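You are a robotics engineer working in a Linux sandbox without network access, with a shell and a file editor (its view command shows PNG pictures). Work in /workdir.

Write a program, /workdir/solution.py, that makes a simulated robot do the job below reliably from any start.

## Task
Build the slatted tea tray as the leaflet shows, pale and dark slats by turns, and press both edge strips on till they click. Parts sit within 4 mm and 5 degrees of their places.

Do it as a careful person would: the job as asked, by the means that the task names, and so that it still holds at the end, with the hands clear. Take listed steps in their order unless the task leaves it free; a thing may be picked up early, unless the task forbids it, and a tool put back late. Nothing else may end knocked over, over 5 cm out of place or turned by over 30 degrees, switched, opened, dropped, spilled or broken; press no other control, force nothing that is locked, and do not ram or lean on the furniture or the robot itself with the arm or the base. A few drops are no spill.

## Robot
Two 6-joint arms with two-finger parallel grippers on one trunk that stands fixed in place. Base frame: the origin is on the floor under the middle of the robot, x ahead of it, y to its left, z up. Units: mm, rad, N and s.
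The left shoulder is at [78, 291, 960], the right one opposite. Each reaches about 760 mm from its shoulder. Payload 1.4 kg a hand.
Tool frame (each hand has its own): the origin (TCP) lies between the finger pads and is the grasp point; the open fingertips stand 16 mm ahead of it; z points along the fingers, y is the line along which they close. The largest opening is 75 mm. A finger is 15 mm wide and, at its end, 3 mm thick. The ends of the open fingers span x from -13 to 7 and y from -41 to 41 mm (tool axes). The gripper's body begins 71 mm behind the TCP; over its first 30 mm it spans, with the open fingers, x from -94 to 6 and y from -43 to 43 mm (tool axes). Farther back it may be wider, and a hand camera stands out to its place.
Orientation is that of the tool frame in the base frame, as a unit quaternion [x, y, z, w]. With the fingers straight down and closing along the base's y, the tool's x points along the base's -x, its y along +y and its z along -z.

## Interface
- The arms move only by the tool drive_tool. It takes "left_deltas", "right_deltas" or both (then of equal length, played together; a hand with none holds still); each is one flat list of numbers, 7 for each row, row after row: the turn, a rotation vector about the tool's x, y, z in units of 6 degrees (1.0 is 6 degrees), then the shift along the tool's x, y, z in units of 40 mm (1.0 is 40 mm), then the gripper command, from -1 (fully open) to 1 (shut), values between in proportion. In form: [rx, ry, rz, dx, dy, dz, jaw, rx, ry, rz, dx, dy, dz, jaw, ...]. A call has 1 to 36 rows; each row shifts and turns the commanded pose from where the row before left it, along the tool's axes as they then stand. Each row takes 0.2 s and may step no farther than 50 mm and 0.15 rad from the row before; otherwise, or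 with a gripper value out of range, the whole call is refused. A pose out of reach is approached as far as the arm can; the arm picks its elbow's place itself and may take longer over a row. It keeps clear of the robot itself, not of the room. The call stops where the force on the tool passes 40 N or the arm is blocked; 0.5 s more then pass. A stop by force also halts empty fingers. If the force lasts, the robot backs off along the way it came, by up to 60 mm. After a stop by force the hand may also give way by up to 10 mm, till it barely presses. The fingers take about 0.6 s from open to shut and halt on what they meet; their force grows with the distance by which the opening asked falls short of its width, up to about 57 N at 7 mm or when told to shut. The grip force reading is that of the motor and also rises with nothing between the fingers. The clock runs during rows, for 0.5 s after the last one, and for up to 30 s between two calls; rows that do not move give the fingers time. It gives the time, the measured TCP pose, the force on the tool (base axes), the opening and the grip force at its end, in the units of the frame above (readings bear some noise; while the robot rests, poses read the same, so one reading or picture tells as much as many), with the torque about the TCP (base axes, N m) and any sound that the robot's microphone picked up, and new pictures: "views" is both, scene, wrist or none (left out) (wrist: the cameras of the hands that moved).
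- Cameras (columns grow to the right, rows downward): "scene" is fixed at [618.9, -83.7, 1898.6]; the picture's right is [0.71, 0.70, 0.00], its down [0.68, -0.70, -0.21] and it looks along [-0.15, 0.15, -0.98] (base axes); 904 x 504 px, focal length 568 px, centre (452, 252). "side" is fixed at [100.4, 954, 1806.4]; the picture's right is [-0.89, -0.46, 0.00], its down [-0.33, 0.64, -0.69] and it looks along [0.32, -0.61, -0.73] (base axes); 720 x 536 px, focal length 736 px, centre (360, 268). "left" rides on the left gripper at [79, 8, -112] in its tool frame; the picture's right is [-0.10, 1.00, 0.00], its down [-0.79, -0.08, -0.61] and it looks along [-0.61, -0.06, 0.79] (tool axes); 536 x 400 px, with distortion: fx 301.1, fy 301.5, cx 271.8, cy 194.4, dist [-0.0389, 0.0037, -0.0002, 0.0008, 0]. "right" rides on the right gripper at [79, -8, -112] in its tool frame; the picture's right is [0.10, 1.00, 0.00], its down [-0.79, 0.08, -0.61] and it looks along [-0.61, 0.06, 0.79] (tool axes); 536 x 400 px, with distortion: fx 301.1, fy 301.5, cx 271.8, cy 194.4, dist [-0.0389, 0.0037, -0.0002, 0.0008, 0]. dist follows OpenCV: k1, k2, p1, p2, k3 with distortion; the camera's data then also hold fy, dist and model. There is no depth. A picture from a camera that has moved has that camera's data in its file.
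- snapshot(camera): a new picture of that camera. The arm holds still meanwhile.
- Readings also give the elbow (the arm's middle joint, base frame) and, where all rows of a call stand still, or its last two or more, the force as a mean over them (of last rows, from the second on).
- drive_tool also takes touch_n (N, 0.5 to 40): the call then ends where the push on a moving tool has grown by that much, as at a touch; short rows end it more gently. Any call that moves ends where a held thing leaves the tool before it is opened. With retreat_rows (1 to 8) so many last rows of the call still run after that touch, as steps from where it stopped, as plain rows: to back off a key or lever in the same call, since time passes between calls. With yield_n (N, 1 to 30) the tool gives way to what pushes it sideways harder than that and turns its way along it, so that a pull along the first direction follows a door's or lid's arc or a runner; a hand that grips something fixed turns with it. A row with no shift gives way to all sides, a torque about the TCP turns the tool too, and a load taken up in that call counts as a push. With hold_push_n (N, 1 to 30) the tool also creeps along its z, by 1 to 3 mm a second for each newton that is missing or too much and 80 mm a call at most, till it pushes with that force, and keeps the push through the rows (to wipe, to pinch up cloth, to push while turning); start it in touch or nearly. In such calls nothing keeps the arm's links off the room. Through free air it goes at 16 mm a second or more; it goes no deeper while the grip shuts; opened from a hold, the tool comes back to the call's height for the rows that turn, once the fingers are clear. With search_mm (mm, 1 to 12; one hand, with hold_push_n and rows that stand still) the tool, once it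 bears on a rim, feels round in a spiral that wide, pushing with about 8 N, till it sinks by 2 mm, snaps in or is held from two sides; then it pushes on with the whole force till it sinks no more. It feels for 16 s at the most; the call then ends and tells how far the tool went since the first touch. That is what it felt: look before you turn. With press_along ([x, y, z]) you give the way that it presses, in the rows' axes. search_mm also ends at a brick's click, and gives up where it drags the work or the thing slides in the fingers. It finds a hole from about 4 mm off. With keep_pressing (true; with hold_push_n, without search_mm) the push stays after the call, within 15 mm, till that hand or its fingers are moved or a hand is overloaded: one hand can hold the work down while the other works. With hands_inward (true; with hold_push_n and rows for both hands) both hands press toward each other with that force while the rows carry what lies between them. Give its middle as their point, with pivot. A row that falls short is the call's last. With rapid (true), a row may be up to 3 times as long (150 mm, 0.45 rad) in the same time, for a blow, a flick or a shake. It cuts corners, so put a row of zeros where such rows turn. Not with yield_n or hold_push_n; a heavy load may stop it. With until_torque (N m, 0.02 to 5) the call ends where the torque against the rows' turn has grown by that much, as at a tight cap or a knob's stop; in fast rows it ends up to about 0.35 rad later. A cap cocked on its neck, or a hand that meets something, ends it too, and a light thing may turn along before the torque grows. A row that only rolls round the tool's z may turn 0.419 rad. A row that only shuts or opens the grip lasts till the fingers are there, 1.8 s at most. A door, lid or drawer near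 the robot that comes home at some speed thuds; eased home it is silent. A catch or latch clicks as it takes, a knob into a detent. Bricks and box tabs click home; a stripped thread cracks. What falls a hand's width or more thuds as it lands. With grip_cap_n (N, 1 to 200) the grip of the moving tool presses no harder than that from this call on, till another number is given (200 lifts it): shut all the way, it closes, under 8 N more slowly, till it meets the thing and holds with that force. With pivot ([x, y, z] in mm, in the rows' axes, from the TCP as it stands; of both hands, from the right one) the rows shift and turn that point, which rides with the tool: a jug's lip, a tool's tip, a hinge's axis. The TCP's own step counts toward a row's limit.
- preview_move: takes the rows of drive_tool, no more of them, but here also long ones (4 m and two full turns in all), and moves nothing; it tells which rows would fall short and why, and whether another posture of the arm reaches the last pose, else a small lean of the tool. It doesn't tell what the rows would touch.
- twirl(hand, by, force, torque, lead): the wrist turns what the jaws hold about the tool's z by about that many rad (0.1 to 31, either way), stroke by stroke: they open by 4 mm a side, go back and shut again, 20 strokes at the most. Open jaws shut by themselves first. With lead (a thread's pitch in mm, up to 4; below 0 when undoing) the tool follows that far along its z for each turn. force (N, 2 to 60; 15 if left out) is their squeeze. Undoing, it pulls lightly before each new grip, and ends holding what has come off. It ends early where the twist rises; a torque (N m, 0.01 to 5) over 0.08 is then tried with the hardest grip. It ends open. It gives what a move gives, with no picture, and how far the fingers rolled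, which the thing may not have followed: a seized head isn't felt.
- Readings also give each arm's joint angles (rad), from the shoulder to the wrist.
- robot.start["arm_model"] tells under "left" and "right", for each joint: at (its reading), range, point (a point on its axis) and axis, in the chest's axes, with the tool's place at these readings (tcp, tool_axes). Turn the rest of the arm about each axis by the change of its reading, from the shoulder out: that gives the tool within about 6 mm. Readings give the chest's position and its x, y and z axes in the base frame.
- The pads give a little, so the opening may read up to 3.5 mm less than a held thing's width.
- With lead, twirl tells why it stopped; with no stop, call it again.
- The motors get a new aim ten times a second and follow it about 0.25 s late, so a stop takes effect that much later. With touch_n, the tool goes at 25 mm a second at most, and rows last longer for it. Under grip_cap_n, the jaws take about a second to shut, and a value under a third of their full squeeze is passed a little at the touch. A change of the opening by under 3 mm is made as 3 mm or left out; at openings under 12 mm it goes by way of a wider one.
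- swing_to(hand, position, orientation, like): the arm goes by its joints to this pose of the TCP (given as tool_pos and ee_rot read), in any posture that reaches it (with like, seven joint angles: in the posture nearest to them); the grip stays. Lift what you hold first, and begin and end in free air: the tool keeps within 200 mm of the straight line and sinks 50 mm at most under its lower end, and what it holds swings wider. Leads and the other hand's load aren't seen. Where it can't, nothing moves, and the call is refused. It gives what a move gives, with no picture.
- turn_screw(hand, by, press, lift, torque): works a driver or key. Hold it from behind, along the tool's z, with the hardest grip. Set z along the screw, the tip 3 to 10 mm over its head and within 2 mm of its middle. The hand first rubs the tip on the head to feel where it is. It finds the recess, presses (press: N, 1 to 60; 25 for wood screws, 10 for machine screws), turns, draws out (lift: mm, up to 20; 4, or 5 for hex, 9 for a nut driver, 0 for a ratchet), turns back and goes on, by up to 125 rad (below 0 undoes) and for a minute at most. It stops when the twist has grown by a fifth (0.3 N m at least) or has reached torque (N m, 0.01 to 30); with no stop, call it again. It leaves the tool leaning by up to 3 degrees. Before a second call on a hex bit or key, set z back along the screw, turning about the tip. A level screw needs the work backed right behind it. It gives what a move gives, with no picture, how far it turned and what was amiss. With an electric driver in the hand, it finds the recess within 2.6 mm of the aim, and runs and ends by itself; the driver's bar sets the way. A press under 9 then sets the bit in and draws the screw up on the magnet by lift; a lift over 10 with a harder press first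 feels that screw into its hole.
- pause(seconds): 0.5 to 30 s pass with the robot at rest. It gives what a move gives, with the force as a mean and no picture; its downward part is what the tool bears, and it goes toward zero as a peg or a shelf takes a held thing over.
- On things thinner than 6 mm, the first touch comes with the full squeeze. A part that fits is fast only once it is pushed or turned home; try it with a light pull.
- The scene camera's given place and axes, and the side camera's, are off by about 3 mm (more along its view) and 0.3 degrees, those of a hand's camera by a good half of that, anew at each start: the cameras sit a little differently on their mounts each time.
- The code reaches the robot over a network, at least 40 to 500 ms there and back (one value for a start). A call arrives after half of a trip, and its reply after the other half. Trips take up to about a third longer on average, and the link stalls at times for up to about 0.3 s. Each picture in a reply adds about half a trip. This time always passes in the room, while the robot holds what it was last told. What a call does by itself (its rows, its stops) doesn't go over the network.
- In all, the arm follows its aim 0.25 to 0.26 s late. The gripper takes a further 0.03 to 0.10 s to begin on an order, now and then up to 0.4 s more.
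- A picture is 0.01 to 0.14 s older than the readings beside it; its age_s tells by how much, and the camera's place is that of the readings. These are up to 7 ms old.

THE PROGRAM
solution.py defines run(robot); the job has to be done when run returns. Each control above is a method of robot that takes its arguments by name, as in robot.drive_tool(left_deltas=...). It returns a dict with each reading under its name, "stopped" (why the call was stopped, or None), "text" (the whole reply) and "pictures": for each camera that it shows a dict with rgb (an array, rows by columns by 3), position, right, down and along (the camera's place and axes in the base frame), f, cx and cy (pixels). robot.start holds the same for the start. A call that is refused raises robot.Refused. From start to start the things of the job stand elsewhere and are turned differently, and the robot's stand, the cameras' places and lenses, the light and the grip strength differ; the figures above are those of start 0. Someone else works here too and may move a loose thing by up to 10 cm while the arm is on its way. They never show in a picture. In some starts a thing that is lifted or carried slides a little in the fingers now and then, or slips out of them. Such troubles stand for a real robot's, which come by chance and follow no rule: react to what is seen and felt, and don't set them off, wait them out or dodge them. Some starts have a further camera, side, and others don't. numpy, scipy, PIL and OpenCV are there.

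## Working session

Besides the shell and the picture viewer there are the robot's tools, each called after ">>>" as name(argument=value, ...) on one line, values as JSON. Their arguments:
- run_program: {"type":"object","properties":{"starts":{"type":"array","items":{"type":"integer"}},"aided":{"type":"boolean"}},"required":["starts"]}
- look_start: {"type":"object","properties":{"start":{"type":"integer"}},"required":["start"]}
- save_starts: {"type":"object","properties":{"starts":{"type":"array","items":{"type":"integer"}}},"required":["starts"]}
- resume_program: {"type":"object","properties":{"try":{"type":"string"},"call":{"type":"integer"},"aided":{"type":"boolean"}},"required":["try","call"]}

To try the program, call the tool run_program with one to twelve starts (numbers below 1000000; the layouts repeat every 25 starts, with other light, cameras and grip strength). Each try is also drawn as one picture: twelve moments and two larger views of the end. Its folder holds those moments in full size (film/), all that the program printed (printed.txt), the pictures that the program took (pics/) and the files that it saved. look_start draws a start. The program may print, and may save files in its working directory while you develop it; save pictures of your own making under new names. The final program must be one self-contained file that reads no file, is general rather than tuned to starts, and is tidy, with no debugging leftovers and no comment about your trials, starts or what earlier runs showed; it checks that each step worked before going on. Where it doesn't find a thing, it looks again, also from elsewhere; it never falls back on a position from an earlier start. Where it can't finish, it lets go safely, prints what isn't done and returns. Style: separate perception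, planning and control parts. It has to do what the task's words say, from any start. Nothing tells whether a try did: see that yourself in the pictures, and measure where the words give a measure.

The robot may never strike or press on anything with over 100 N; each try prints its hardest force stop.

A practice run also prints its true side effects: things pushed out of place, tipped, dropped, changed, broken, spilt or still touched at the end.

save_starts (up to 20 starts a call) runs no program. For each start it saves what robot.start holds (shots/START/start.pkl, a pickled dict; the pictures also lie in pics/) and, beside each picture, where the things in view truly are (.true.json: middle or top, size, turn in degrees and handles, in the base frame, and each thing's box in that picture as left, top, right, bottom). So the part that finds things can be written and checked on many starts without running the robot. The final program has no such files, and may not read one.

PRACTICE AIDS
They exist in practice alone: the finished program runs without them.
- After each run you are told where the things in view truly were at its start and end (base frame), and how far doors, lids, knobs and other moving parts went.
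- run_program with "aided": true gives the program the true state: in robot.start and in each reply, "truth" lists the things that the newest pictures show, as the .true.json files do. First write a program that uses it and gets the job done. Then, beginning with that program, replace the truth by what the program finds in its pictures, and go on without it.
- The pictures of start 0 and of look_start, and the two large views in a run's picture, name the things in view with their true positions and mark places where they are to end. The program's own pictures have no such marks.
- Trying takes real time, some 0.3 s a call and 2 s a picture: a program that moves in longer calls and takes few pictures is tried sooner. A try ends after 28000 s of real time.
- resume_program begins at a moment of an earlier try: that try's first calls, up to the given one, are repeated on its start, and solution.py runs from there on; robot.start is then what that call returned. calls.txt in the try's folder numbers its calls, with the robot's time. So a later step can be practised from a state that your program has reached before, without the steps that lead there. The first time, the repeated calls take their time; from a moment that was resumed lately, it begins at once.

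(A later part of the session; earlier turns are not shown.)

>>> run_program(starts=[183,184,186,187,189])

```text
start 183: the program ran to its end; ended at 929 s after 614 calls; force stops 0; side effects: none; picture: runs/056_start183/film.png
truly, at the start (base frame, mm): tea tray frame middle [564.0, 32.0, 775.0], turned -102.0 degrees; drip pan middle [549.0, 410.0, 751.0], turned -2.0 degrees; notched bearer middle [465.0, 301.0, 750.0], turned -6.0 degrees; notched bearer middle [484.0, 233.0, 750.0], turned -2.0 degrees; pale slat middle [337.0, -197.0, 746.0], turned -91.0 degrees; dark slat middle [563.0, -244.0, 746.0], turned -89.0 degrees; pale slat middle [404.0, -196.0, 746.0], turned -95.0 degrees; dark slat middle [611.0, -239.0, 746.0], turned -88.0 degrees; pale slat middle [455.0, -242.0, 746.0], turned -92.0 degrees; dark slat middle [712.0, -255.0, 746.0], turned 13.0 degrees; pale slat middle [502.0, -221.0, 746.0], turned -91.0 degrees; edge strip middle [360.0, 44.0, 746.0], turned -90.0 degrees; edge strip middle [411.0, 45.0, 746.0], turned -90.0 degrees
truly, at the end (base frame, mm): tea tray frame middle [435.0, 33.0, 775.0], turned -90.0 degrees; drip pan middle [433.0, 33.0, 763.0], turned -90.0 degrees; notched bearer middle [394.0, 33.0, 786.0], turned -90.0 degrees; notched bearer middle [474.0, 33.0, 786.0], turned -90.0 degrees; pale slat middle [434.0, -4.0, 794.0], turned -180.0 degrees; dark slat middle [434.0, -41.0, 794.0], turned 0.0 degrees; pale slat middle [434.0, -78.0, 794.0], turned -180.0 degrees; dark slat middle [433.0, 33.0, 794.0], turned 0.0 degrees; pale slat middle [433.0, 70.0, 794.0], turned 180.0 degrees; dark slat middle [433.0, 107.0, 794.0], turned 0.0 degrees; pale slat middle [433.0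, 144.0, 794.0], turned 180.0 degrees; edge strip middle [359.0, 33.0, 807.0], turned -90.0 degrees; edge strip middle [511.0, 33.0, 807.0], turned -90.0 degrees; short upright middle [457.0, 530.0, 790.0], turned -90.0 degrees; short upright middle [457.0, 590.0, 790.0], turned -90.0 degrees; short upright middle [457.0, 650.0, 790.0], turned -90.0 degrees
The tray is built.
END cpu 103 wall 1148 12 seated 2 clicked

start 184: the program ran to its end; ended at 1287 s after 665 calls; force stops 0; side effects: none; picture: runs/056_start184/film.png
truly, at the start (base frame, mm): tea tray frame middle [582.0, 35.0, 775.0], turned -84.0 degrees; drip pan middle [452.0, 405.0, 751.0], turned 1.0 degrees; notched bearer middle [516.0, 293.0, 750.0], turned -6.0 degrees; notched bearer middle [488.0, 226.0, 750.0], turned 2.0 degrees; pale slat middle [339.0, -233.0, 746.0], turned -86.0 degrees; dark slat middle [560.0, -214.0, 746.0], turned -96.0 degrees; pale slat middle [409.0, -249.0, 746.0], turned -92.0 degrees; dark slat middle [617.0, -236.0, 746.0], turned -85.0 degrees; pale slat middle [458.0, -233.0, 746.0], turned -91.0 degrees; dark slat middle [752.0, -236.0, 746.0], turned 74.0 degrees; pale slat middle [508.0, -216.0, 746.0], turned -88.0 degrees; edge strip middle [339.0, 19.0, 746.0], turned -86.0 degrees; edge strip middle [407.0, -1.0, 746.0], turned -90.0 degrees; short upright middle [457.0, 530.0, 790.0], turned -90.0 degrees; short upright middle [457.0, 590.0, 790.0], turned -90.0 degrees; tall upright middle [553.0, 530.0, 826.0], turned -90.0 degrees
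truly, at the end (base frame, mm): tea tray frame middle [436.0, 29.0, 775.0], turned -89.0 degrees; drip pan middle [438.0, 28.0, 763.0], turned -89.0 degrees; notched bearer middle [476.0, 30.0, 786.0], turned -89.0 degrees; notched bearer middle [395.0, 29.0, 786.0], turned -89.0 degrees; pale slat middle [435.0, -7.0, 794.0], turned 1.0 degrees; dark slat middle [436.0, 30.0, 794.0], turned -179.0 degrees; pale slat middle [436.0, -81.0, 794.0], turned 1.0 degrees; dark slat middle [436.0, -44.0, 794.0], turned 1.0 degrees; pale slat middle [434.0, 66.0, 794.0], turned -179.0 degrees; dark slat middle [435.0, 103.0, 794.0], turned 1.0 degrees; pale slat middle [434.0, 141.0, 794.0], turned -179.0 degrees; edge strip middle [360.0, 28.0, 807.0], turned -89.0 degrees; edge strip middle [512.0, 30.0, 807.0], turned -89.0 degrees; short upright middle [457.0, 530.0, 790.0], turned -90.0 degrees; short upright middle [457.0, 590.0, 790.0], turned -90.0 degrees; short upright middle [457.0, 650.0, 790.0], turned -90.0 degrees
Setback: left arm: the edge strip slipped out
The tray is built.
END cpu 121 wall 1414 12 seated 2 clicked

start 186: the program ran to its end; ended at 1110 s after 548 calls; force stops 0; side effects: none; picture: runs/056_start186/film.png
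truly, at the start (base frame, mm): tea tray frame middle [559.0, 53.0, 775.0], turned 94.0 degrees; drip pan middle [560.0, 390.0, 751.0], turned 176.0 degrees; notched bearer middle [516.0, 278.0, 750.0], turned -4.0 degrees; notched bearer middle [515.0, 235.0, 750.0], turned 0.0 degrees; pale slat middle [356.0, -180.0, 746.0], turned -89.0 degrees; dark slat middle [559.0, -240.0, 746.0], turned -92.0 degrees; pale slat middle [411.0, -238.0, 746.0], turned -88.0 degrees; dark slat middle [608.0, -215.0, 746.0], turned -89.0 degrees; pale slat middle [458.0, -204.0, 746.0], turned -92.0 degrees; dark slat middle [672.0, -262.0, 746.0], turned 102.0 degrees; pale slat middle [507.0, -194.0, 746.0], turned -95.0 degrees; edge strip middle [364.0, 66.0, 746.0], turned 90.0 degrees; edge strip middle [411.0, 45.0, 746.0], turned -90.0 degrees
truly, at the end (base frame, mm): tea tray frame middle [437.0, 45.0, 775.0], turned 90.0 degrees; drip pan middle [439.0, 45.0, 763.0], turned 90.0 degrees; notched bearer middle [397.0, 45.0, 786.0], turned -90.0 degrees; notched bearer middle [477.0, 45.0, 786.0], turned -90.0 degrees; pale slat middle [437.0, 8.0, 794.0], turned 180.0 degrees; dark slat middle [435.0, 45.0, 794.0], turned -180.0 degrees; pale slat middle [435.0, 156.0, 794.0], turned -180.0 degrees; dark slat middle [436.0, -29.0, 794.0], turned 0.0 degrees; pale slat middle [435.0, 82.0, 794.0], turned -179.0 degrees; dark slat middle [436.0, 118.0, 794.0], turned -180.0 degrees; pale slat middle [435.0, -66.0, 794.0], turned 180.0 degrees; edge strip middle [513.0, 45.0, 807.0], turned 90.0 degrees; edge strip middle [361.0, 45.0, 807.0], turned -90.0 degrees; short upright middle [457.0, 530.0, 790.0], turned -90.0 degrees; short upright middle [457.0, 590.0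, 790.0], turned -90.0 degrees; short upright middle [457.0, 650.0, 790.0], turned -90.0 degrees
The tray is built.
END cpu 100 wall 1267 12 seated 2 clicked

start 187: the program ran to its end; ended at 1033 s after 617 calls; force stops 0; side effects: none; picture: runs/056_start187/film.png
truly, at the start (base frame, mm): tea tray frame middle [566.0, 27.0, 775.0], turned -97.0 degrees; drip pan middle [570.0, 399.0, 751.0], turned 6.0 degrees; notched bearer middle [502.0, 282.0, 750.0], turned -4.0 degrees; notched bearer middle [548.0, 222.0, 750.0], turned 2.0 degrees; pale slat middle [354.0, -260.0, 746.0], turned -90.0 degrees; dark slat middle [563.0, -234.0, 746.0], turned -91.0 degrees; pale slat middle [402.0, -227.0, 746.0], turned -97.0 degrees; dark slat middle [607.0, -221.0, 746.0], turned -90.0 degrees; pale slat middle [457.0, -234.0, 746.0], turned -90.0 degrees; dark slat middle [691.0, -222.0, 746.0], turned -67.0 degrees; pale slat middle [510.0, -238.0, 746.0], turned -91.0 degrees; edge strip middle [346.0, 62.0, 746.0], turned -84.0 degrees; edge strip middle [417.0, 16.0, 746.0], turned -89.0 degrees; short upright middle [457.0, 530.0, 790.0], turned -90.0 degrees; short upright middle [457.0, 590.0, 790.0], turned -90.0 degrees; short upright middle [457.0, 650.0, 790.0], turned -90.0 degrees
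truly, at the end (base frame, mm): tea tray frame middle [436.0, 23.0, 775.0], turned -90.0 degrees; drip pan middle [436.0, 24.0, 763.0], turned -89.0 degrees; notched bearer middle [476.0, 23.0, 786.0], turned -90.0 degrees; notched bearer middle [395.0, 23.0, 786.0], turned -90.0 degrees; pale slat middle [434.0, 133.0, 794.0], turned -180.0 degrees; dark slat middle [435.0, 23.0, 794.0], turned -179.0 degrees; pale slat middle [436.0, -15.0, 794.0], turned -180.0 degrees; dark slat middle [436.0, -51.0, 794.0], turned 0.0 degrees; pale slat middle [436.0, -88.0, 794.0], turned 0.0 degrees; dark slat middle [435.0, 97.0, 794.0], turned 1.0 degrees; pale slat middle [434.0, 59.0, 794.0], turned -180.0 degrees; edge strip middle [360.0, 23.0, 807.0], turned -90.0 degrees; edge strip middle [512.0, 24.0, 807.0], turned -90.0 degrees; short upright middle [457.0, 530.0, 790.0], turned -90.0 degrees; short upright middle [457.0, 590.0, 790.0], turned -90.0 degrees; short upright middle [457.0, 650.0, 790.0], turned -90.0 degrees
Setback: the edge strip is not where it was
The tray is built.
END cpu 109 wall 1195 12 seated 2 clicked

start 189: the program ran to its end; ended at 1704 s after 919 calls; force stops 0; side effects: none; picture: runs/056_start189/film.png
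truly, at the start (base frame, mm): tea tray frame middle [582.0, 18.0, 775.0], turned 96.0 degrees; drip pan middle [542.0, 400.0, 751.0], turned 4.0 degrees; notched bearer middle [500.0, 285.0, 750.0], turned 5.0 degrees; notched bearer middle [476.0, 222.0, 750.0], turned 7.0 degrees; pale slat middle [353.0, -239.0, 746.0], turned -98.0 degrees; dark slat middle [566.0, -251.0, 746.0], turned -91.0 degrees; pale slat middle [415.0, -258.0, 746.0], turned -92.0 degrees; dark slat middle [617.0, -261.0, 746.0], turned -95.0 degrees; pale slat middle [462.0, -231.0, 746.0], turned -89.0 degrees; dark slat middle [774.0, -185.0, 746.0], turned -173.0 degrees; pale slat middle [522.0, -240.0, 746.0], turned -91.0 degrees; edge strip middle [359.0, 34.0, 746.0], turned -90.0 degrees; edge strip middle [408.0, 28.0, 746.0], turned -90.0 degrees
truly, at the end (base frame, mm): tea tray frame middle [455.0, 7.0, 775.0], turned 98.0 degrees; drip pan middle [456.0, 6.0, 763.0], turned -83.0 degrees; notched bearer middle [495.0, 13.0, 786.0], turned -82.0 degrees; notched bearer middle [415.0, 2.0, 786.0], turned -83.0 degrees; pale slat middle [468.0, -102.0, 794.0], turned -173.0 degrees; dark slat middle [463.0, -66.0, 794.0], turned 7.0 degrees; pale slat middle [450.0, 44.0, 794.0], turned -172.0 degrees; dark slat middle [454.0, 8.0, 794.0], turned -172.0 degrees; pale slat middle [459.0, -29.0, 794.0], turned 7.0 degrees; dark slat middle [444.0, 81.0, 794.0], turned -173.0 degrees; pale slat middle [440.0, 117.0, 794.0], turned 8.0 degrees; edge strip middle [530.0, 17.0, 807.0], turned -83.0 degrees; edge strip middle [379.0, -3.0, 807.0], turned -82.0 degrees; short upright middle [457.0, 530.0, 790.0], turned -90.0 degrees; short upright middle [457.0, 590.0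, 790.0], turned -90.0 degrees; short upright middle [457.0, 650.0, 790.0], turned -90.0 degrees
Setback: the edge strip is not where it was
Setback: left arm: out of reach
Setback: the edge strip did not click
Setback: the edge strip did not click
Setback: the edge strip did not click
Setback: the edge strip did not click
The tray is built.
END cpu 175 wall 1732 12 seated 2 clicked
```

```bash
cd /workdir; python3 dev/summ.py 056_start189 | cut -c1-250; grep -n -B7 "out of reach" runs/056_start189/trace.txt | sed 's/  */ /g; s/\[ /[/g' | cut -c1-700 | head -12
```

```text
== 056_start189
L1 survey | 68s c10 in0 w0 lk1-6 
L20 strip(404 17|-89) left off0 p15 ->(328 436|90) plNone | 41s c13 in0 w0 lk7-10  HIGH
L41 pull_frame (487 8|-90) | 27s c11 in0 w0 lk11-12 
L55 pan(536 388|3) left off0 p25 ->(490 6 752|-90) pl0 | 53s c23 in1 w1 lk13-19  seat[2.4 1.4 -3.2 2.3 1.2 -0.6]
L89 strip(356 22|-90) left off0 p5 ->(508 346|15) plNone | 11s c2 in0 w0 lk20-23  FAILED20 FAILED22 FAILED23 !the edge strip is not where it was
L97 recover | 13s c4 in0 w0 lk  !left arm: out of reach
L105 recover | 13s c6 in0 w0 lk 
L114 bearer(472 211|6) left off0 p10 ->(439 7 775|-89) pl0 | 88s c35 in1 w5 lk24-29 
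L164 bearer(494 273|4) left off56 p30 ->(520 8 775|-90) pl1 | 91s c39 in1 w8 lk30-35 
L221 pale slat(350 -251|82) right off0 p10 ->(480 -102 788|0) pl3 | 51s c23 in1 w1 lk36-41 
L255 pale slat(459 -242|-88) right off0 p10 ->(480 -29 788|0) pl2 | 61s c26 in1 w3 lk42-47 
L294 pale slat(411 -270|-91) right off0 p25 ->(480 44 788|0) pl1 | 59s c22 in1 w2 lk48-53 
L328 pale slat(520 -251|-90) right off0 p15 ->(346 -212|-60) plNone | 33s c14 in0 w0 lk54-57 
L349 pale slat(346 -211|-60) left off13 p25 ->(480 118 788|-0) pl0 | 60s c25 in1 w0 lk58-63 
L384 dark slat(565 -262|-90) right off0 p15 ->(480 -66 788|0) pl2 | 53s c20 in1 w1 lk64-69 
L416 hook dark slat(616 -272|85) push right [634 -274 759] [-82 1 15] by [-96 1 -0.] | 37s c10 in0 w0 lk70-71 
L431 dark slat(528 -267|80) right off0 p15 ->(480 7 788|0) pl1 | 50s c19 in1 w0 lk72-77 
L460 dark slat(774 -194|7) right off46 p47 ->(454 220|15) plNone | 42s c16 in0 w0 lk78-81  HIGH
L483 dark slat(450 221|15) left off0 p10 ->(480 81 788|-0) pl0 | 59s c19 in1 w1 lk82-87 
L513 strip(328 432|90) left off0 p10 ->(404 7 800|-90) pl0 | 63s c22 in1 w1 lk88-93  HIGH HIGH
L549 press_strip strip(404 7 802|-89) | 24s c14 in0 w0 lk94-94  SNAP
L566 hook strip(355 21 739|-89) push left [350 186 760] [63 0 -10.] by [-28 -47 0.] | 33s c9 in0 w0 lk95-96 
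L581 hook strip(353 -5|-87) push right [357 -170 760] [-61 0 10.] by [-30 45 -0.] | 34s c8 in0 w0 lk97-98 
L595 hook strip(349 19|-90) push left [345. 185. 760] [63. 0 -10.] by [-28 -47 0.] | 31s c8 in0 w0 lk99-100 
L609 hook strip(347 -8|-87) push right [337. 153 760] [-26 0 10.] by [-26 -48 -0.] | 45s c12 in0 w0 lk101-102 
L627 hook strip(347 -17|-86) push right [334 144 760] [143 0 -10.] by [-25 -48 0.] | 39s c9 in0 w0 lk103-104 
L641 strip(345 -47|-82) left off27 p15 ->(328 -14|-90) plNone | 41s c19 in0 w0 lk105-108 
L668 strip(331 -15|-90) right off0 p15 ->(454 -194|0) plNone | 48s c17 in0 w0 lk109-112 
L693 pull_frame (421 7|-90) | 22s c11 in0 w0 lk113-114 
L707 strip(454 -192|0) right off-27 p5 ->(328 -158|90) plNone | 31s c16 in0 w0 lk115-118  SLID [0 -0 -4] [0 0 0] 0s
L731 strip(328 -157|90) left off40 p30 ->(534 19 800|-78) pl1 | 83s c33 in1 w5 lk119-124 
L780 press_strip strip(534 19 801|-78) | 26s c16 in0 w0 lk125-125  !the edge strip did not click
L799 recover | 17s c6 in0 w0 lk 
L808 press_strip strip(535 18 802|-78) | 36s c20 in0 w0 lk126-126  !the edge strip did not click
L831 recover | 12s c5 in0 w0 lk 
L839 press_strip strip(535 19 802|-78) | 105s c29 in0 w0 lk127-133  !the edge strip did not click
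L882 press_strip strip(535 18 802|-78) | 29s c15 in0 w0 lk134-134  !the edge strip did not click
L900 recover | 10s c5 in0 w0 lk 
L908 press_strip strip(535 18 802|-78) | 47s c22 in0 w0 lk135-135  SNAP
96- 202.8 #107 MISHAP the edge strip is not where it was
97- 202.8 #107 recover
98- 206.4 #108 . l [234.5 58.4 787.8] e [-58.5 18. 15.3] [4.6 10.8 0.4] F [2.1 -1.8 -1.7] o47.6 
99- 208.4 #109 . l [187.6 71.4 862.7] e [-44.6 12.9 24.3] [4.8 11.1 0.4] F [-1.6 1.8 -1.5] o47.6 room14/-4 q [48.7 38.9 0. 91.5 84.3 69. -45.8]
100- 209.3 #110 . r [345.7 -225.7 927.8] e [-0.6 -0.3 -0.7] [-0. 0. 0.1] F [-1.5 -0.2 -0.9] o74.9 
101- 210.2 #111 . r [345.7 -225.7 927.9] e [0. 0. 0.1] [-0. -0. 0.] F [0.4 0.1 -0.8] o74.9 
102- 210.2 #111 survey
103: 215.9 #112 TEXT t: 215.9 | left_tool_pos: [260.2, 437.9, 992.2] | left_joint angles: [-0.555, 0.22, 0.0, 1.581, 1.524, 1.614, -0.096] | left hand out of reach, approached as far as the arm can: row 25 (row 25: joint 4 at its end (1 is at the shoulder); short by 10.0 mm and 0.052 rad) | left joints allow a turn about the tool's z of: [1.571, -1.745]
104: 215.9 #112 MISHAP left arm: out of reach
```

View /workdir/runs/056_start189/film.png

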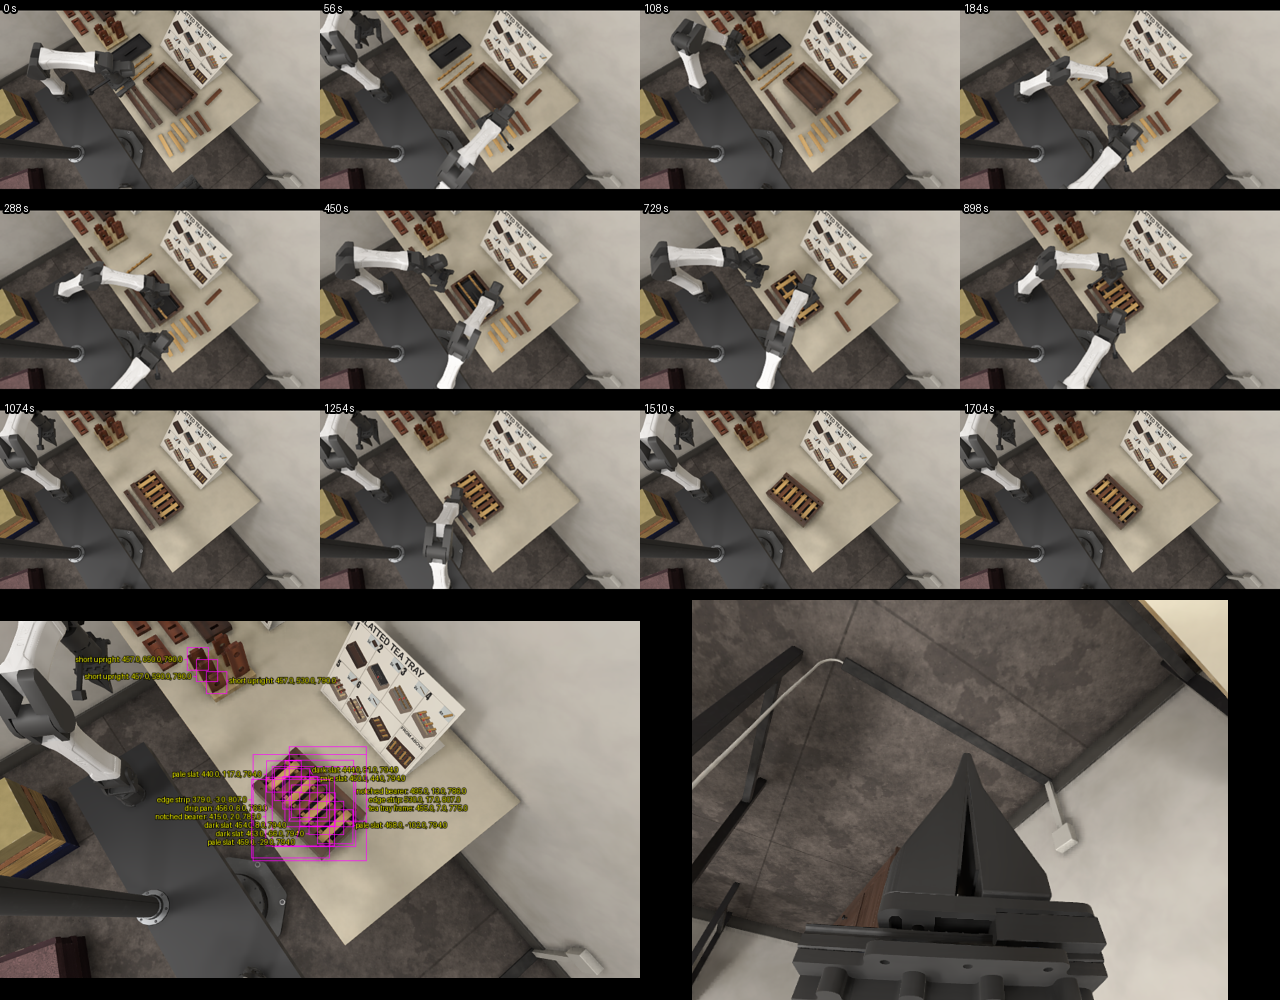

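```bash
cd /workdir; ls; ls runs 2>/dev/null | tail -8; ls -d */ | head -30
```

```text
dev
pics
runs
shots
solution.py
src
src_old
start0
truth_all.txt
055_start180
055_start181
055_start182
056_start183
056_start184
056_start186
056_start187
056_start189
dev/
pics/
runs/
shots/
src/
src_old/
start0/
```

```bash
cd /workdir; sed -n 80,125p runs/056_start189/trace.txt | cut -c1-260; cat runs/056_start189/printed.txt | tail -50 | cut -c1-200
```

```text
 178.2 #84    follow 
 182.1 #85     . l [489.7   9.1 791.1] e [-3.6  1.6 -7.6] [ 0.9  0.6 -0.1] F [ 0.1  0.3 -1.7] o11.4 [ 0.2 -1.5 11.5  0.1 -0.4 18.4]
 184.1 #86    . l [490.5   9.5 777.2] e [-2.5  1.7 -2. ] [ 0.3  0.9 -0. ] F [-0.9  0.1 -1.2] o11.4 [-0.7 -0.4  0.3 -0.7 -0.2  1.7]
 185.5 #87    . l [488.4   9.3 775.2] e [-3.2  1.3  9.1] [0.1 0.6 0.1] F [ 1.6 -0.8  4.4] o11.4 [-0.5 -2.7 -1.9 -0.5 -2.   0. ]
 185.5 #90   LOOK 18 ok l[0.3 1.5 0.4][-0.4  0.3  0.3] r[0.  0.1 0.1][ 0.  0. -0.] grip[-0.1  0.1 -0. ][ 0.2  0.1 -0.1] off[ 1.2  1.6 -1.1  1.2  1.3 -0.6] M92 fr94 dr92
 188.3 #91   . l [490.2   8.4 775.3] e [-2.6  0.6  5. ] [ 0.   0.7 -0.1] F [ 9.8 -3.6  0.6] o11.4 [ 0.4  0.2 -1.2  0.4 -0.4 -0.6]
 189.8 #92   . l [492.4   7.5 776. ] e [-1.4  0.   4.6] [ 0.   0.5 -0. ] F [-3.3  1.4  1.7] o17.4 
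 191.7 #93   . l [495.9   4.8 842.6] e [ 2.5 -0.1  0.7] [ 0.2 -0.2 -0. ] F [ 7.5 -3.3  1.6] o17.4  room7/5 q [ 28.1  68.1   0.   30.8  73.7  64.6 -60.5]
 191.7 #96   LOOK 19 ok l[ 0.3 -1.5 -3.6][-0.8 -0.7  0.4] r[ 0.2 -0.3  0.8][ 0.  -0.1  0. ] seat[ 2.4  1.4 -3.2  2.3  1.2 -0.6] M76 fr89 dr76*
 191.7 #96  carry_out edge strip(356.1 22.4 740.0|-90.2) left off0 p5 open48 ->(508.0 346.0 740.0|15.0) plNone c0.1/0.0
 197.7 #97   . l [405.4  10.4 854.6] e [ 48.7 -14.9   8.9] [ -4.3 -11.   -0.6] F [0.6 1.8 5. ] o48.1 
 197.7 #101   LOOK 20 FAILED l[-0.3 -3.5 -0.7][ 0.1 -0.3  0.3] M0 fr0 dr0 ed0 pa0 da12 da0
 197.7 #103   LOOK 21 ok l[-0.4  3.5 -2.1][-0.   0.6  0.4] M86 fr53* dr39
 202.8 #104   . l [294.4  41.9 778.1] e [-60.   19.2   6.7] [ 4.2 10.5  0.3] F [0.2 0.3 1.8] o47.6 
 202.8 #106   LOOK 22 FAILED l[ 0.1  0.6 -0.6][-0.  -0.1 -0.2] M16 fr12 ed16
 202.8 #107   LOOK 23 FAILED l[ 0.2  0.6 -0.7][-0.  -0.1 -0.2] M14 fr12 ed14
 202.8 #107   MISHAP the edge strip is not where it was
 202.8 #107  recover
 206.4 #108   . l [234.5  58.4 787.8] e [-58.5  18.   15.3] [ 4.6 10.8  0.4] F [ 2.1 -1.8 -1.7] o47.6 
 208.4 #109   . l [187.6  71.4 862.7] e [-44.6  12.9  24.3] [ 4.8 11.1  0.4] F [-1.6  1.8 -1.5] o47.6  room14/-4 q [ 48.7  38.9   0.   91.5  84.3  69.  -45.8]
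 209.3 #110   . r [ 345.7 -225.7  927.8] e [-0.6 -0.3 -0.7] [-0.   0.   0.1] F [-1.5 -0.2 -0.9] o74.9 
 210.2 #111   . r [ 345.7 -225.7  927.9] e [0.  0.  0.1] [-0. -0.  0.] F [ 0.4  0.1 -0.8] o74.9 
 210.2 #111   survey
 215.9 #112     TEXT t: 215.9 | left_tool_pos: [260.2, 437.9, 992.2] | left_joint angles: [-0.555, 0.22, 0.0, 1.581, 1.524, 1.614, -0.096] | left hand out of reach, approached as far as the arm can: row 25 (row 25: joint 4 at its end (1 is at the shoulder); sh
 215.9 #112     MISHAP left arm: out of reach
 215.9 #112  recover
 216.8 #113   . l [235.6 431.7 995.2] e [2.2 0.8 2. ] [ 0.3 -0.5 -0.1] F [5.5 3.  2. ] o47.6  room-8/-8 q [-31.6  10.    0.   93.1  86.9  92.4  -5.4]
 217.8 #114   . l [234.5 431.1 996.7] e [0.4 0.9 1.4] [0.  0.  0.1] F [1.  0.7 0.1] o47.6  room-8/-8 q [-31.7   9.6   0.   93.2  87.1  92.5  -5.4]
 218.6 #115   . r [ 345.7 -225.7  927.9] e [ 0. -0.  0.] [-0.  0.  0.] F [-1.   0.3 -0.4] o74.9 
 219.5 #116   . r [ 345.7 -225.7  927.9] e [ 0.  0. -0.] [-0. -0.  0.] F [-0.3  0.5 -0.1] o74.9 
 219.5 #116   survey
 222.6 #117    . l [171.6 511.4 991.8] e [-1.8 -2.3  1.9] [ 0.2  0.2 -0.2] F [-1.1 -2.8 -2. ] o47.6  room7/6 q [-57.9   4.7   0.   98.   78.4  89.7   3.4]
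 229.1 #118    . r [ 178.9 -519.6  989.5] e [ 1.3  1.4 -1.2] [-0.  -0.1  0.3] F [-0.9  3.  -2.6] o74.9 
 229.1 #119    SURVEY frame(479.2 7.7 740.0|-89.8) seated edge strip(326.0 434.6 740.0|89.9) edge strip(354.2 21.4 740.0|-89.8) bearer(472.0 211.0 740.0|6.7) bearer(494.6 273.5 740.0|4.9) pale slat(350.4 -250.5 740.0|82.4) pale slat(459.7 -242.5 740.0|-88.7) p
 229.1 #119  carry_out bearer(472.0 211.0 740.0|6.7) left off0 p10 open30 ->(439.2 7.5 775.5|-89.8) pl0 c0.0/0.0
 239.6 #120   . l [471.2 217.  846.7] e [0.1 3.6 3. ] [0.1 0.  0.3] F [-1.8  0.2  0. ] o29.4 
 239.6 #121   LOOK 24 ok l[-2.  -0.2  0.3][ 0.5  0.5 -0.1] M91 fr86*
 242.4 #122   . l [471.3 214.6 790.6] e [2.4 3.7 4.8] [ 0.2 -0.2  0.6] F [-0.3  1.1  0.8] o29.4 
 242.4 #123   LOOK 25 ok l[ 0.1 -0.1 -0.6][ 0.1 -0.1 -0. ] M91 fr76
 244.0 #124   . l [468.3 212.  785.8] e [0.9 4.3 3.8] [ 0.5 -0.4  0.4] F [-3.9  1.5  1.3] o29.4 
 244.9 #125   . l [468.6 210.6 785.2] e [0.  4.  3.1] [ 0.4 -0.3  0.4] F [-9.2  2.7  0. ] o29.4 
 246.6 #126   . l [470.  210.8 763. ] e [2.  4.8 5.4] [ 0.4 -0.4  0.5] F [-1.   0.8 -0.1] o29.4 
 247.4 #127   . l [470.2 210.7 761.6] e [2.5 4.3 5.2] [ 0.3 -0.7  0.4] F [0.  0.6 1.2] o29.4 
 248.7 #128   . l [470.3 210.4 760.3] e [ 2.7  4.2 12.2] [ 0.2 -0.7  0.4] F [-0.3  0.3  5.4] o29.4 
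 248.7 #128   tool left [0.  0.  1.8]
 249.6 #129   . l [470.5 210.5 759. ] e [2.9 4.7 4.4] [ 0.2 -0.7  0.5] F [ 1.  -0.6 -0.9] o29.4 
Setback: the edge strip is not where it was
Setback: left arm: out of reach
Setback: the edge strip did not click
Setback: the edge strip did not click
Setback: the edge strip did not click
Setback: the edge strip did not click
The tray is built.
END cpu 175 wall 1732 12 seated 2 clicked
```

```bash
cd /workdir; wc -l src/*.py; cat src/h_control.py
```

```text
   162 src/a_head.py
   157 src/b_models.py
   318 src/c_fit.py
   152 src/d_survey.py
   144 src/e_kinematics.py
   338 src/f_world.py
   492 src/g_plan.py
   223 src/h_control.py
   542 src/i_job.py
  2528 total


# ======================================================================================
# Control: moving one arm
# ======================================================================================

class Mishap(Exception):
    """A step did not turn out as it should."""


class Impasse(Exception):
    """The job cannot go on."""


def eased(count):
    """Shares of a way, for a move that starts and ends gently."""
    shares = np.arange(1, count + 1) / count
    return shares * shares * (3 - 2 * shares)


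def miss_between(actual, wanted):
    """The shift and the turn, in base axes, from one pose to another."""
    return np.r_[wanted[:3, 3] - actual[:3, 3], rotation_vector(wanted[:3, :3] @ actual[:3, :3].T)]


def nudged(matrix, miss):
    return pose(matrix[:3, 3] + miss[:3], rotation(miss[3:]) @ matrix[:3, :3])


class Arm:
    """Moves a hand to true poses. The trim makes up for what friction and load keep it short by."""

    LEAST_ROOM, CALM_ROOM = 2.5, 7.0    # of reach; a nearly straight arm sways

    def __init__(self, robot, world, hand):
        self.robot, self.world, self.hand = robot, world, hand
        self.command, self.trim, self.jaw = hand.reading, np.zeros(6), -1.0
        self.force, self.heard, self.overstretched = np.zeros(3), "", False

    def drive(self, commands, rests=0):
        """Sends the commanded pose through these, and then rests so many rows."""
        rows = []
        for command in commands:
            step = step_between(self.command, command)
            count = int(max(np.linalg.norm(step[:3]) / 46, np.linalg.norm(step[3:]) / 0.14)) + 1
            for _ in range(count):
                step = step_between(self.command, command) / count
                rows.append([*step[3:] / (6 * DEG), *step[:3] / 40, self.jaw])
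                self.command, count = self.command @ step_pose(step), count - 1
        rows += [[0] * 6 + [self.jaw]] * rests
        for first in range(0, len(rows), 36):
            deltas = [float(number) for row in rows[first:first + 36] for number in row]
            self._call(self.robot.drive_tool, **{self.hand.name + "_deltas": deltas}, views="none")
            if self.overstretched:
                raise Mishap(f"the {self.hand.name} elbow has passed through straight")

    def _call(self, control, **arguments):
        """Uses a control of the robot, takes in its readings, and raises a mishap if anything is amiss."""
        hand = self.hand
        try:
            reply = control(**arguments)
        except self.robot.Refused as refusal:
            self.command = hand.reading
            raise Mishap(f"{hand.name} arm: {refusal}") from refusal
        hand.note(hand.reading_in(reply))
        self.overstretched = reply[hand.name + "_joint angles"][3] < hand.kinematics.straight_elbow - 2 * DEG
        hand.opening, self.force = reply[hand.name + "_opening"], np.array(reply[hand.name + "_wrist_force"])
        self.heard += str(reply.get("heard") or "")
        trouble = reply["stopped"] or ("out of reach" if "out of reach" in reply["text"] else None)
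        if trouble:
            self.command, self.trim = hand.reading, np.zeros(6)
        if hand.load and ("left the tool" in reply["text"] or hand.opening < hand.load.kind.grip_width - 5):
            trouble = f"the {hand.load.kind.name} slipped out"
            hand.drop_load()
        if trouble:
            raise Mishap(f"{hand.name} arm: {trouble}")

    def heard_click(self):
        return "snap" in self.heard or "click" in self.heard

    def set_opening(self, opening):
        """The fingers go there with the next move."""
        self.jaw = float(np.clip(1 - opening / 37.5, -1, 1))

    def open_to(self, opening):
        self.set_opening(opening)
        self.drive([], rests=3)

    def _reachable(self, command, room=LEAST_ROOM):
        command = self.hand.kinematics.within_reach(command, room)
        if command is None:
            raise Mishap(f"the {self.hand.name} arm cannot reach")
        return command

    def _command_for(self, tool, room=LEAST_ROOM):
        return self._reachable(nudged(self.hand.calibration.reading_for(tool), self.trim), room)

    def _line(self, start, end, pace):
        step = step_between(start, end)
        count = int(np.ceil(max(np.linalg.norm(step[:3]) / pace, np.linalg.norm(step[3:]) / 0.06, 1)))
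        return [self._reachable(blend(start, end, share)) for share in eased(count + (count > 1))]

    def slide(self, tool, pace=12.0, rests=0, room=LEAST_ROOM):
        """Goes in a straight line, at so many mm a row."""
        self.drive(self._line(self.command, self._command_for(tool, room), pace), rests)

    def _raised(self, tool, floor=CLEAR_Z):
        """The pose, lifted if need be till the hand and its load are over a height."""
        lowest = transform(tool, self.hand.outline())[:, 2].min()
        return shifted(tool, max(0, min(floor - lowest, CEILING_Z - tool[2, 3])) * UP)

    def rise(self):
        self.slide(self._raised(self.hand.pose), pace=16)

    def _way_to(self, tool, floor):
        """Commands that rise over a height, swing round the arm's base, and come down toward a pose."""
        kinematics, calibration = self.hand.kinematics, self.hand.calibration
        lifted, commands = self._raised(self.hand.pose, floor), []
        if lifted[2, 3] > self.hand.pose[2, 3] + 4:
            commands = self._line(self.command, self._command_for(lifted), 16)
        over, goal = (self._reachable(calibration.reading_for(self._raised(tool, z)), self.CALM_ROOM)
                      for z in (floor, CLEAR_Z))
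        start, end = kinematics.polar(commands[-1] if commands else self.command), kinematics.polar(over)
        way = np.abs(end - start)
        count = int(max(np.linalg.norm(way[:3] * (500, 1, 1)) / 28, np.linalg.norm(way[3:]) / 0.085)) + 3
        commands += [self._reachable(kinematics.from_polar(*(start + share * (end - start))), self.CALM_ROOM)
                     for share in eased(count)]
        return commands + (self._line(over, goal, 16) if over[2, 3] > goal[2, 3] + 1 else [])

    def _brushes_foreign_things(self, commands):
        outline = self.hand.outline()
        points = np.vstack([transform(self.hand.calibration.true_pose(command), outline) for command in commands])
        return grown(self.world.foreign, 12)[cells_of(points[points[:, 2] < HIGH_Z])].any()

    def travel(self, tool):
        """Goes over to a pose, or to over it if it lies low; by a high way if other things stand near."""
        commands = self._way_to(tool, CLEAR_Z)
        if self._brushes_foreign_things(commands):
            commands = self._way_to(tool, HIGH_Z)
        self.trim = np.zeros(6)
        self.drive(commands, rests=1)
        miss = miss_between(self.hand.reading, self.command)
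        if np.linalg.norm(miss[:3]) > 11 or np.linalg.norm(miss[3:]) > 2 * DEG:
            self.command = self.hand.reading

    def settle(self, tool, shift=1.0, turn=0.4 * DEG, tries=4, upright=2.0, gain=0.8):
        """Trims the command till the hand is at the pose. Height and tilt count less by upright."""
        for attempt in range(tries + 1):
            miss = miss_between(self.hand.pose, tool)
            weighed = miss / (1, 1, upright, upright, upright, 1)
            if np.linalg.norm(weighed[:3]) < shift and np.linalg.norm(weighed[3:]) < turn:
                return True
            if attempt < tries:
                self.drive(self._line(self.command, self._reachable(nudged(self.command, gain * miss)), 10))
                self.trim = miss_between(self.hand.calibration.reading_for(tool), self.command)
        return False

    @property
    def lag(self):
        """How far the hand stands over its command."""
        return self.hand.reading[2, 3] - self.command[2, 3]

    def steer(self, tool):
        """Trims toward a pose that lies no higher than the hand, without ever drawing the command up."""
        miss = 0.7 * miss_between(self.hand.pose, tool)
        miss[2] = min(miss[2] * 1.2, 0)
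        self.drive(self._line(self.command, self._reachable(nudged(self.command, miss)), 5))
        self.trim = miss_between(self.hand.reading, self.command)
        self.trim[2] = np.clip(self.trim[2], -4.5, -2)

    def follow(self, tools):
        """Goes through these poses, one a row."""
        self.drive([self._command_for(tool) for tool in tools])

    def press(self, tool):
        """Presses down from a pose, harder and harder, till a click. Tells whether it came to the whole force.

        The soft arm pushes outward as well as down, so the command is drawn in as it sinks.
        """
        way = -UP - 0.13 * unit(np.r_[tool[:2, 3] - self.hand.kinematics.base, 0])
        self.slide(shifted(tool, 18 * way), pace=4)
        touched, drift = self.hand.pose, np.zeros(3)
        for depth in range(24, 140, 6):
            if self.heard_click() or np.linalg.norm(drift) > 6:
                break
            if self.force[2] > (32 if self.lag < 75 else 29):
                return True
            self.slide(shifted(tool, depth * way - 2 * drift), pace=4)
            drift = (self.hand.pose - touched)[:3, 3] * (1, 1, 0)
        return False

    def ease(self):
        """Takes the push off a hand that has been lowered onto something."""
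        self.drive([shifted(self.command, max(0, self.lag - 4) * UP)])

    def relax(self):
        """Brings the command back to where the hand is, so that it stops pushing."""
        self.trim = np.zeros(6)
        self.drive(self._line(self.command, self.hand.reading, 10))

    def _swing(self, goal):
        self._call(self.robot.swing_to, hand=self.hand.name, position=goal[:3, 3].tolist(),
                   orientation=Rotation.from_matrix(goal[:3, :3]).as_quat().tolist())
        self.command = self.hand.reading

    def bend_elbow(self):
        """An overstretched elbow has to come back when the hand rises with its wrist bent to the stop."""
        kinematics = self.hand.kinematics
        self._swing(self._reachable(shifted(self.hand.reading, 120 * UP), 30))
        if self.overstretched:
            self._swing(kinematics.from_polar(kinematics.polar(self.hand.reading)[0], 400, 960, 0))

    def picture(self):
        """A picture of the hand's camera, once the arm is still."""
        hand = self.hand
        for _ in range(4):
            picture = self.robot.snapshot(camera=hand.name)["pictures"][hand.name]
            reading = camera_pose(picture) @ inverse(hand.mount)
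            moved = np.linalg.norm((reading - hand.reading)[:3, 3])
            hand.note(reading)
            if moved < 1.0:
                break
        return picture
```

```bash
cd /workdir; ls runs/056_start189 | head -20; sed -n 94,114p runs/056_start189/calls.txt | cut -c1-700; cat dev/trace.py | head -120
```

```text
calls.txt
film
film.png
look001.jpg
look002.jpg
look003.jpg
look004.jpg
look005.jpg
look006.jpg
look007.jpg
look008.jpg
look009.jpg
look010.jpg
look011.jpg
look012.jpg
look013.jpg
look014.jpg
look015.jpg
look016.jpg
look017.jpg
94 191.8 s snapshot
95 192.1 s snapshot
96 192.4 s snapshot
97 197.7 s drive_tool
98 197.9 s snapshot
99 198.1 s snapshot
100 198.4 s snapshot
101 198.7 s snapshot
102 199.3 s snapshot
103 199.6 s snapshot
104 202.8 s drive_tool
105 203.0 s snapshot
106 203.3 s snapshot
107 203.7 s snapshot
108 206.4 s drive_tool
109 208.4 s drive_tool
110 209.3 s drive_tool
111 210.2 s drive_tool
112 215.9 s drive_tool
113 216.8 s drive_tool
114 217.8 s drive_tool
import pickle, time, traceback, os
np.set_printoptions(precision=1, suppress=True, linewidth=220)
_T={'t':0,'n':0,'calls':0,'depth':0,'w':None,'looks':[]}
_L=open('trace.txt','w') if __name__!='__main__' and 'Rec' not in globals() and os.environ.get('OFFLINE') is None else None
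def _p(*a): print('%6.1f #%d'%(_T['t'],_T['calls']),' '*_T['depth'],*a,file=_L,flush=True)
def _d(P): return '(%.1f %.1f %.1f|%.1f)'%(*P[:3,3],yaw_of(P)/DEG)
def _s(x):
    if isinstance(x,Part): return x.kind.name+_d(x.pose)
    if isinstance(x,(Hand,Kind)): return x.name
    if isinstance(x,Transfer): return '%s %s off%.0f p%.0f open%.0f ->%s pl%s c%.1f/%.1f'%(_s(x.part),x.take.grasp.hand.name,x.take.grasp.offset,x.take.grasp.pitch/DEG,x.take.opening,_d(x.leave.where),x.place,x.take.cost,x.leave.cost)
    if isinstance(x,Push): return 'push %s %s %s by %s c%.1f'%(x.hand.name,x.tool[:3,3],np.array(hand_angles(x.tool[:3,:3]))/DEG,x.shift,x.cost)
    if isinstance(x,np.ndarray) and x.shape==(4,4): return _d(x)
    if isinstance(x,float): return '%.1f'%x
    return str(x) if isinstance(x,(int,bool,np.bool_,str)) else ''
def _trace(cls,name,after=None):
    f=getattr(cls,name)
    def g(self,*a,**k):
        if not after: _p(name,*[_s(x) for x in a])
        _T['depth']+=1
        try: r=f(self,*a,**k)
        except Mishap as e:
            if not hasattr(e,'told'): e.told=1; _p('MISHAP',e)
            raise
        finally: _T['depth']-=1
        if after: after(self,r,*a,**k)
        return r
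    setattr(cls,name,g)
for n in ('survey','look_round','carry_out','pull_frame','hook','press_strip','_work_in','recover','recalibrate','put_down','turn_over','_hand_over'): _trace(Worker,n)
def _after_drive(self,r,*a,**k):
    h=self.hand; e=miss_between(self.command,h.reading); line=''
    w=_T['w']
    if h.load and _T.get('local') is not None: line=str(_T['local'].offsets().ravel())
    snd=['HEARD '+self.heard] if self.heard!=getattr(self,'told','') and self.heard else []; self.told=self.heard
    _p('.',h.name[0],h.pose[:3,3],'e',e[:3],e[3:]/DEG,'F',self.force,'o%.1f'%h.opening,line,*snd,*(['room%.0f/%.0f'%(h.kinematics.solve(self.command)[1],h.kinematics.solve(h.reading)[1]),'q',np.array(_T['reply'][h.name+'_joint angles'])/DEG] if h.kinematics.solve(h.reading)[1]<7 else []))
_trace(Arm,'drive',_after_drive)
_fi=Fitting.__init__
def _finit(self,*a): _fi(self,*a); _T['local']=_T['fit']=self
Fitting.__init__=_finit
_trace(Arm,'follow')
_trace(Hand,'_move_tool',lambda self,r,s:_p('tool',self.name,s))
_fs=World._follow_slide
def _follow(self,part,views):
    g=part.node.mean; t=time.time(); _fs(self,part,views)
    if part.node.mean is not g:
        s=step_between(g,part.node.mean); _p('SLID',s[:3],s[3:]/DEG,'%.1fs'%(time.time()-t))
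World._follow_slide=_follow
_lg=Worker.let_go
def _let(self,*a): _T['local']=None; _T['last']=a[0].load; return _lg(self,*a)
Worker.let_go=_let
_acc=World._accept
def _accept(self,views,outlines,before):
    ch={h.name[0]:step_between(h.node.mean,h.node.local) for h in views}
    im=overlay(views,outlines)
    mv={p:step_between(p.node.mean,p.node.local) for p in self.known()}
    r=_acc(self,views,outlines,before); _T['n']+=1
    cv2.imwrite('look%03d.jpg'%_T['n'],im)
    line=' '.join('%s%s%s'%(k,v[:3],v[3:]/DEG) for k,v in ch.items())
    ms=' '.join('%s%d'%(p.kind.name[:2],p.match*100)+('*' if np.linalg.norm(mv[p][:3])>1.5 else '') for p in self.known() if p.match is not None and (p.match<0.75 or p.state==HELD or p.kind is FRAME or np.linalg.norm(mv[p][:3])>1.5))
    for p in self.those(SEATED):
        if p.match is not None and p is _T.get('last'): line+=' seat%s'%_T['fit'].offsets().ravel()
    for h in views:
        if h.load:
            line+=' grip%s%s'%(mv[h.load][:3],mv[h.load][3:]/DEG)
            if _T.get('local') is not None: line+=' off'+str(_T['local'].offsets().ravel())
    lw=_T.get('lw')
    if lw: line+=' M%s'%('-' if lw.match is None else '%d'%(lw.match*100))
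    _p('LOOK',_T['n'],'ok' if r else 'FAILED',line,ms)
    return r
World._accept=_accept
_tk=Worker.take
def _take(self,*a): _T['last']=_T['local']=None; return _tk(self,*a)
Worker.take=_take
_lk=World.look
def _look(self,pictures,lengthwise=None):
    _T['lw']=lengthwise
    _T['looks'].append((dump_world(self),{h.name:dict(p,rgb=int(p['rgb'].sum())) for h,p in pictures.items()},self.parts.index(lengthwise) if lengthwise else None))
    return _lk(self,pictures,lengthwise)
World.look=_look
_trace(World,'seek',lambda self,r,v:_p('SURVEY',*[_s(p) if p.state==LOOSE else p.state for p in self.parts]))
_ph=plan_hook
def plan_hook(*a):
    r=_ph(*a); _p(_s(r)); return r
class _Robot:
    def __init__(s,r): s.r=r; s.start=r.start; s.Refused=r.Refused
    def __getattr__(s,n):
        def g(**k):
            r=getattr(s.r,n)(**k); _T['calls']+=1; _T['t']=r.get('t',_T['t']); _T['reply']=r if 't' in r and 'left_opening' in r else _T.get('reply'); return r
        return g
_wi=Worker.__init__
def _init(self,robot): _wi(self,robot); _T['w']=self
Worker.__init__=_init
Job.MOST_MISHAPS=12
_run=run
def run(robot):
    t=time.time()
    try: _run(_Robot(robot))
    except Exception as e: _p(traceback.format_exc()); print('EXC',repr(e))
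    w=_T['w'].world
    pickle.dump((robot.start,_T['looks'],dump_world(w)),open('looks.pkl','wb'))
    print('END cpu %.0f wall %.0f'%(time.process_time(),time.time()-t),[p.state for p in w.parts].count(SEATED),'seated',sum(p.clicked for p in w.parts),'clicked')
_cl=Arm._call
def _call(self,control,**k):
    try: return _cl(self,control,**k)
    except Mishap as e:
        r=_T.get('reply')
        if r: _p('TEXT',' | '.join(l for l in r['text'].split('\n') if not l.startswith(('left_','right_','chest')) or l.startswith(self.hand.name+'_joint') or l.startswith(self.hand.name+'_tool'))[:700])
        raise
Arm._call=_call
_trace(Arm,'_brushes_foreign_things',lambda self,r,c:r and _p('HIGH'))
_pin=plan_inward
def plan_inward(*a):
    t=time.time(); r=_pin(*a)
    if r.any(): _p('INWARD',r,'%.2fs'%(time.time()-t))
    return r
```

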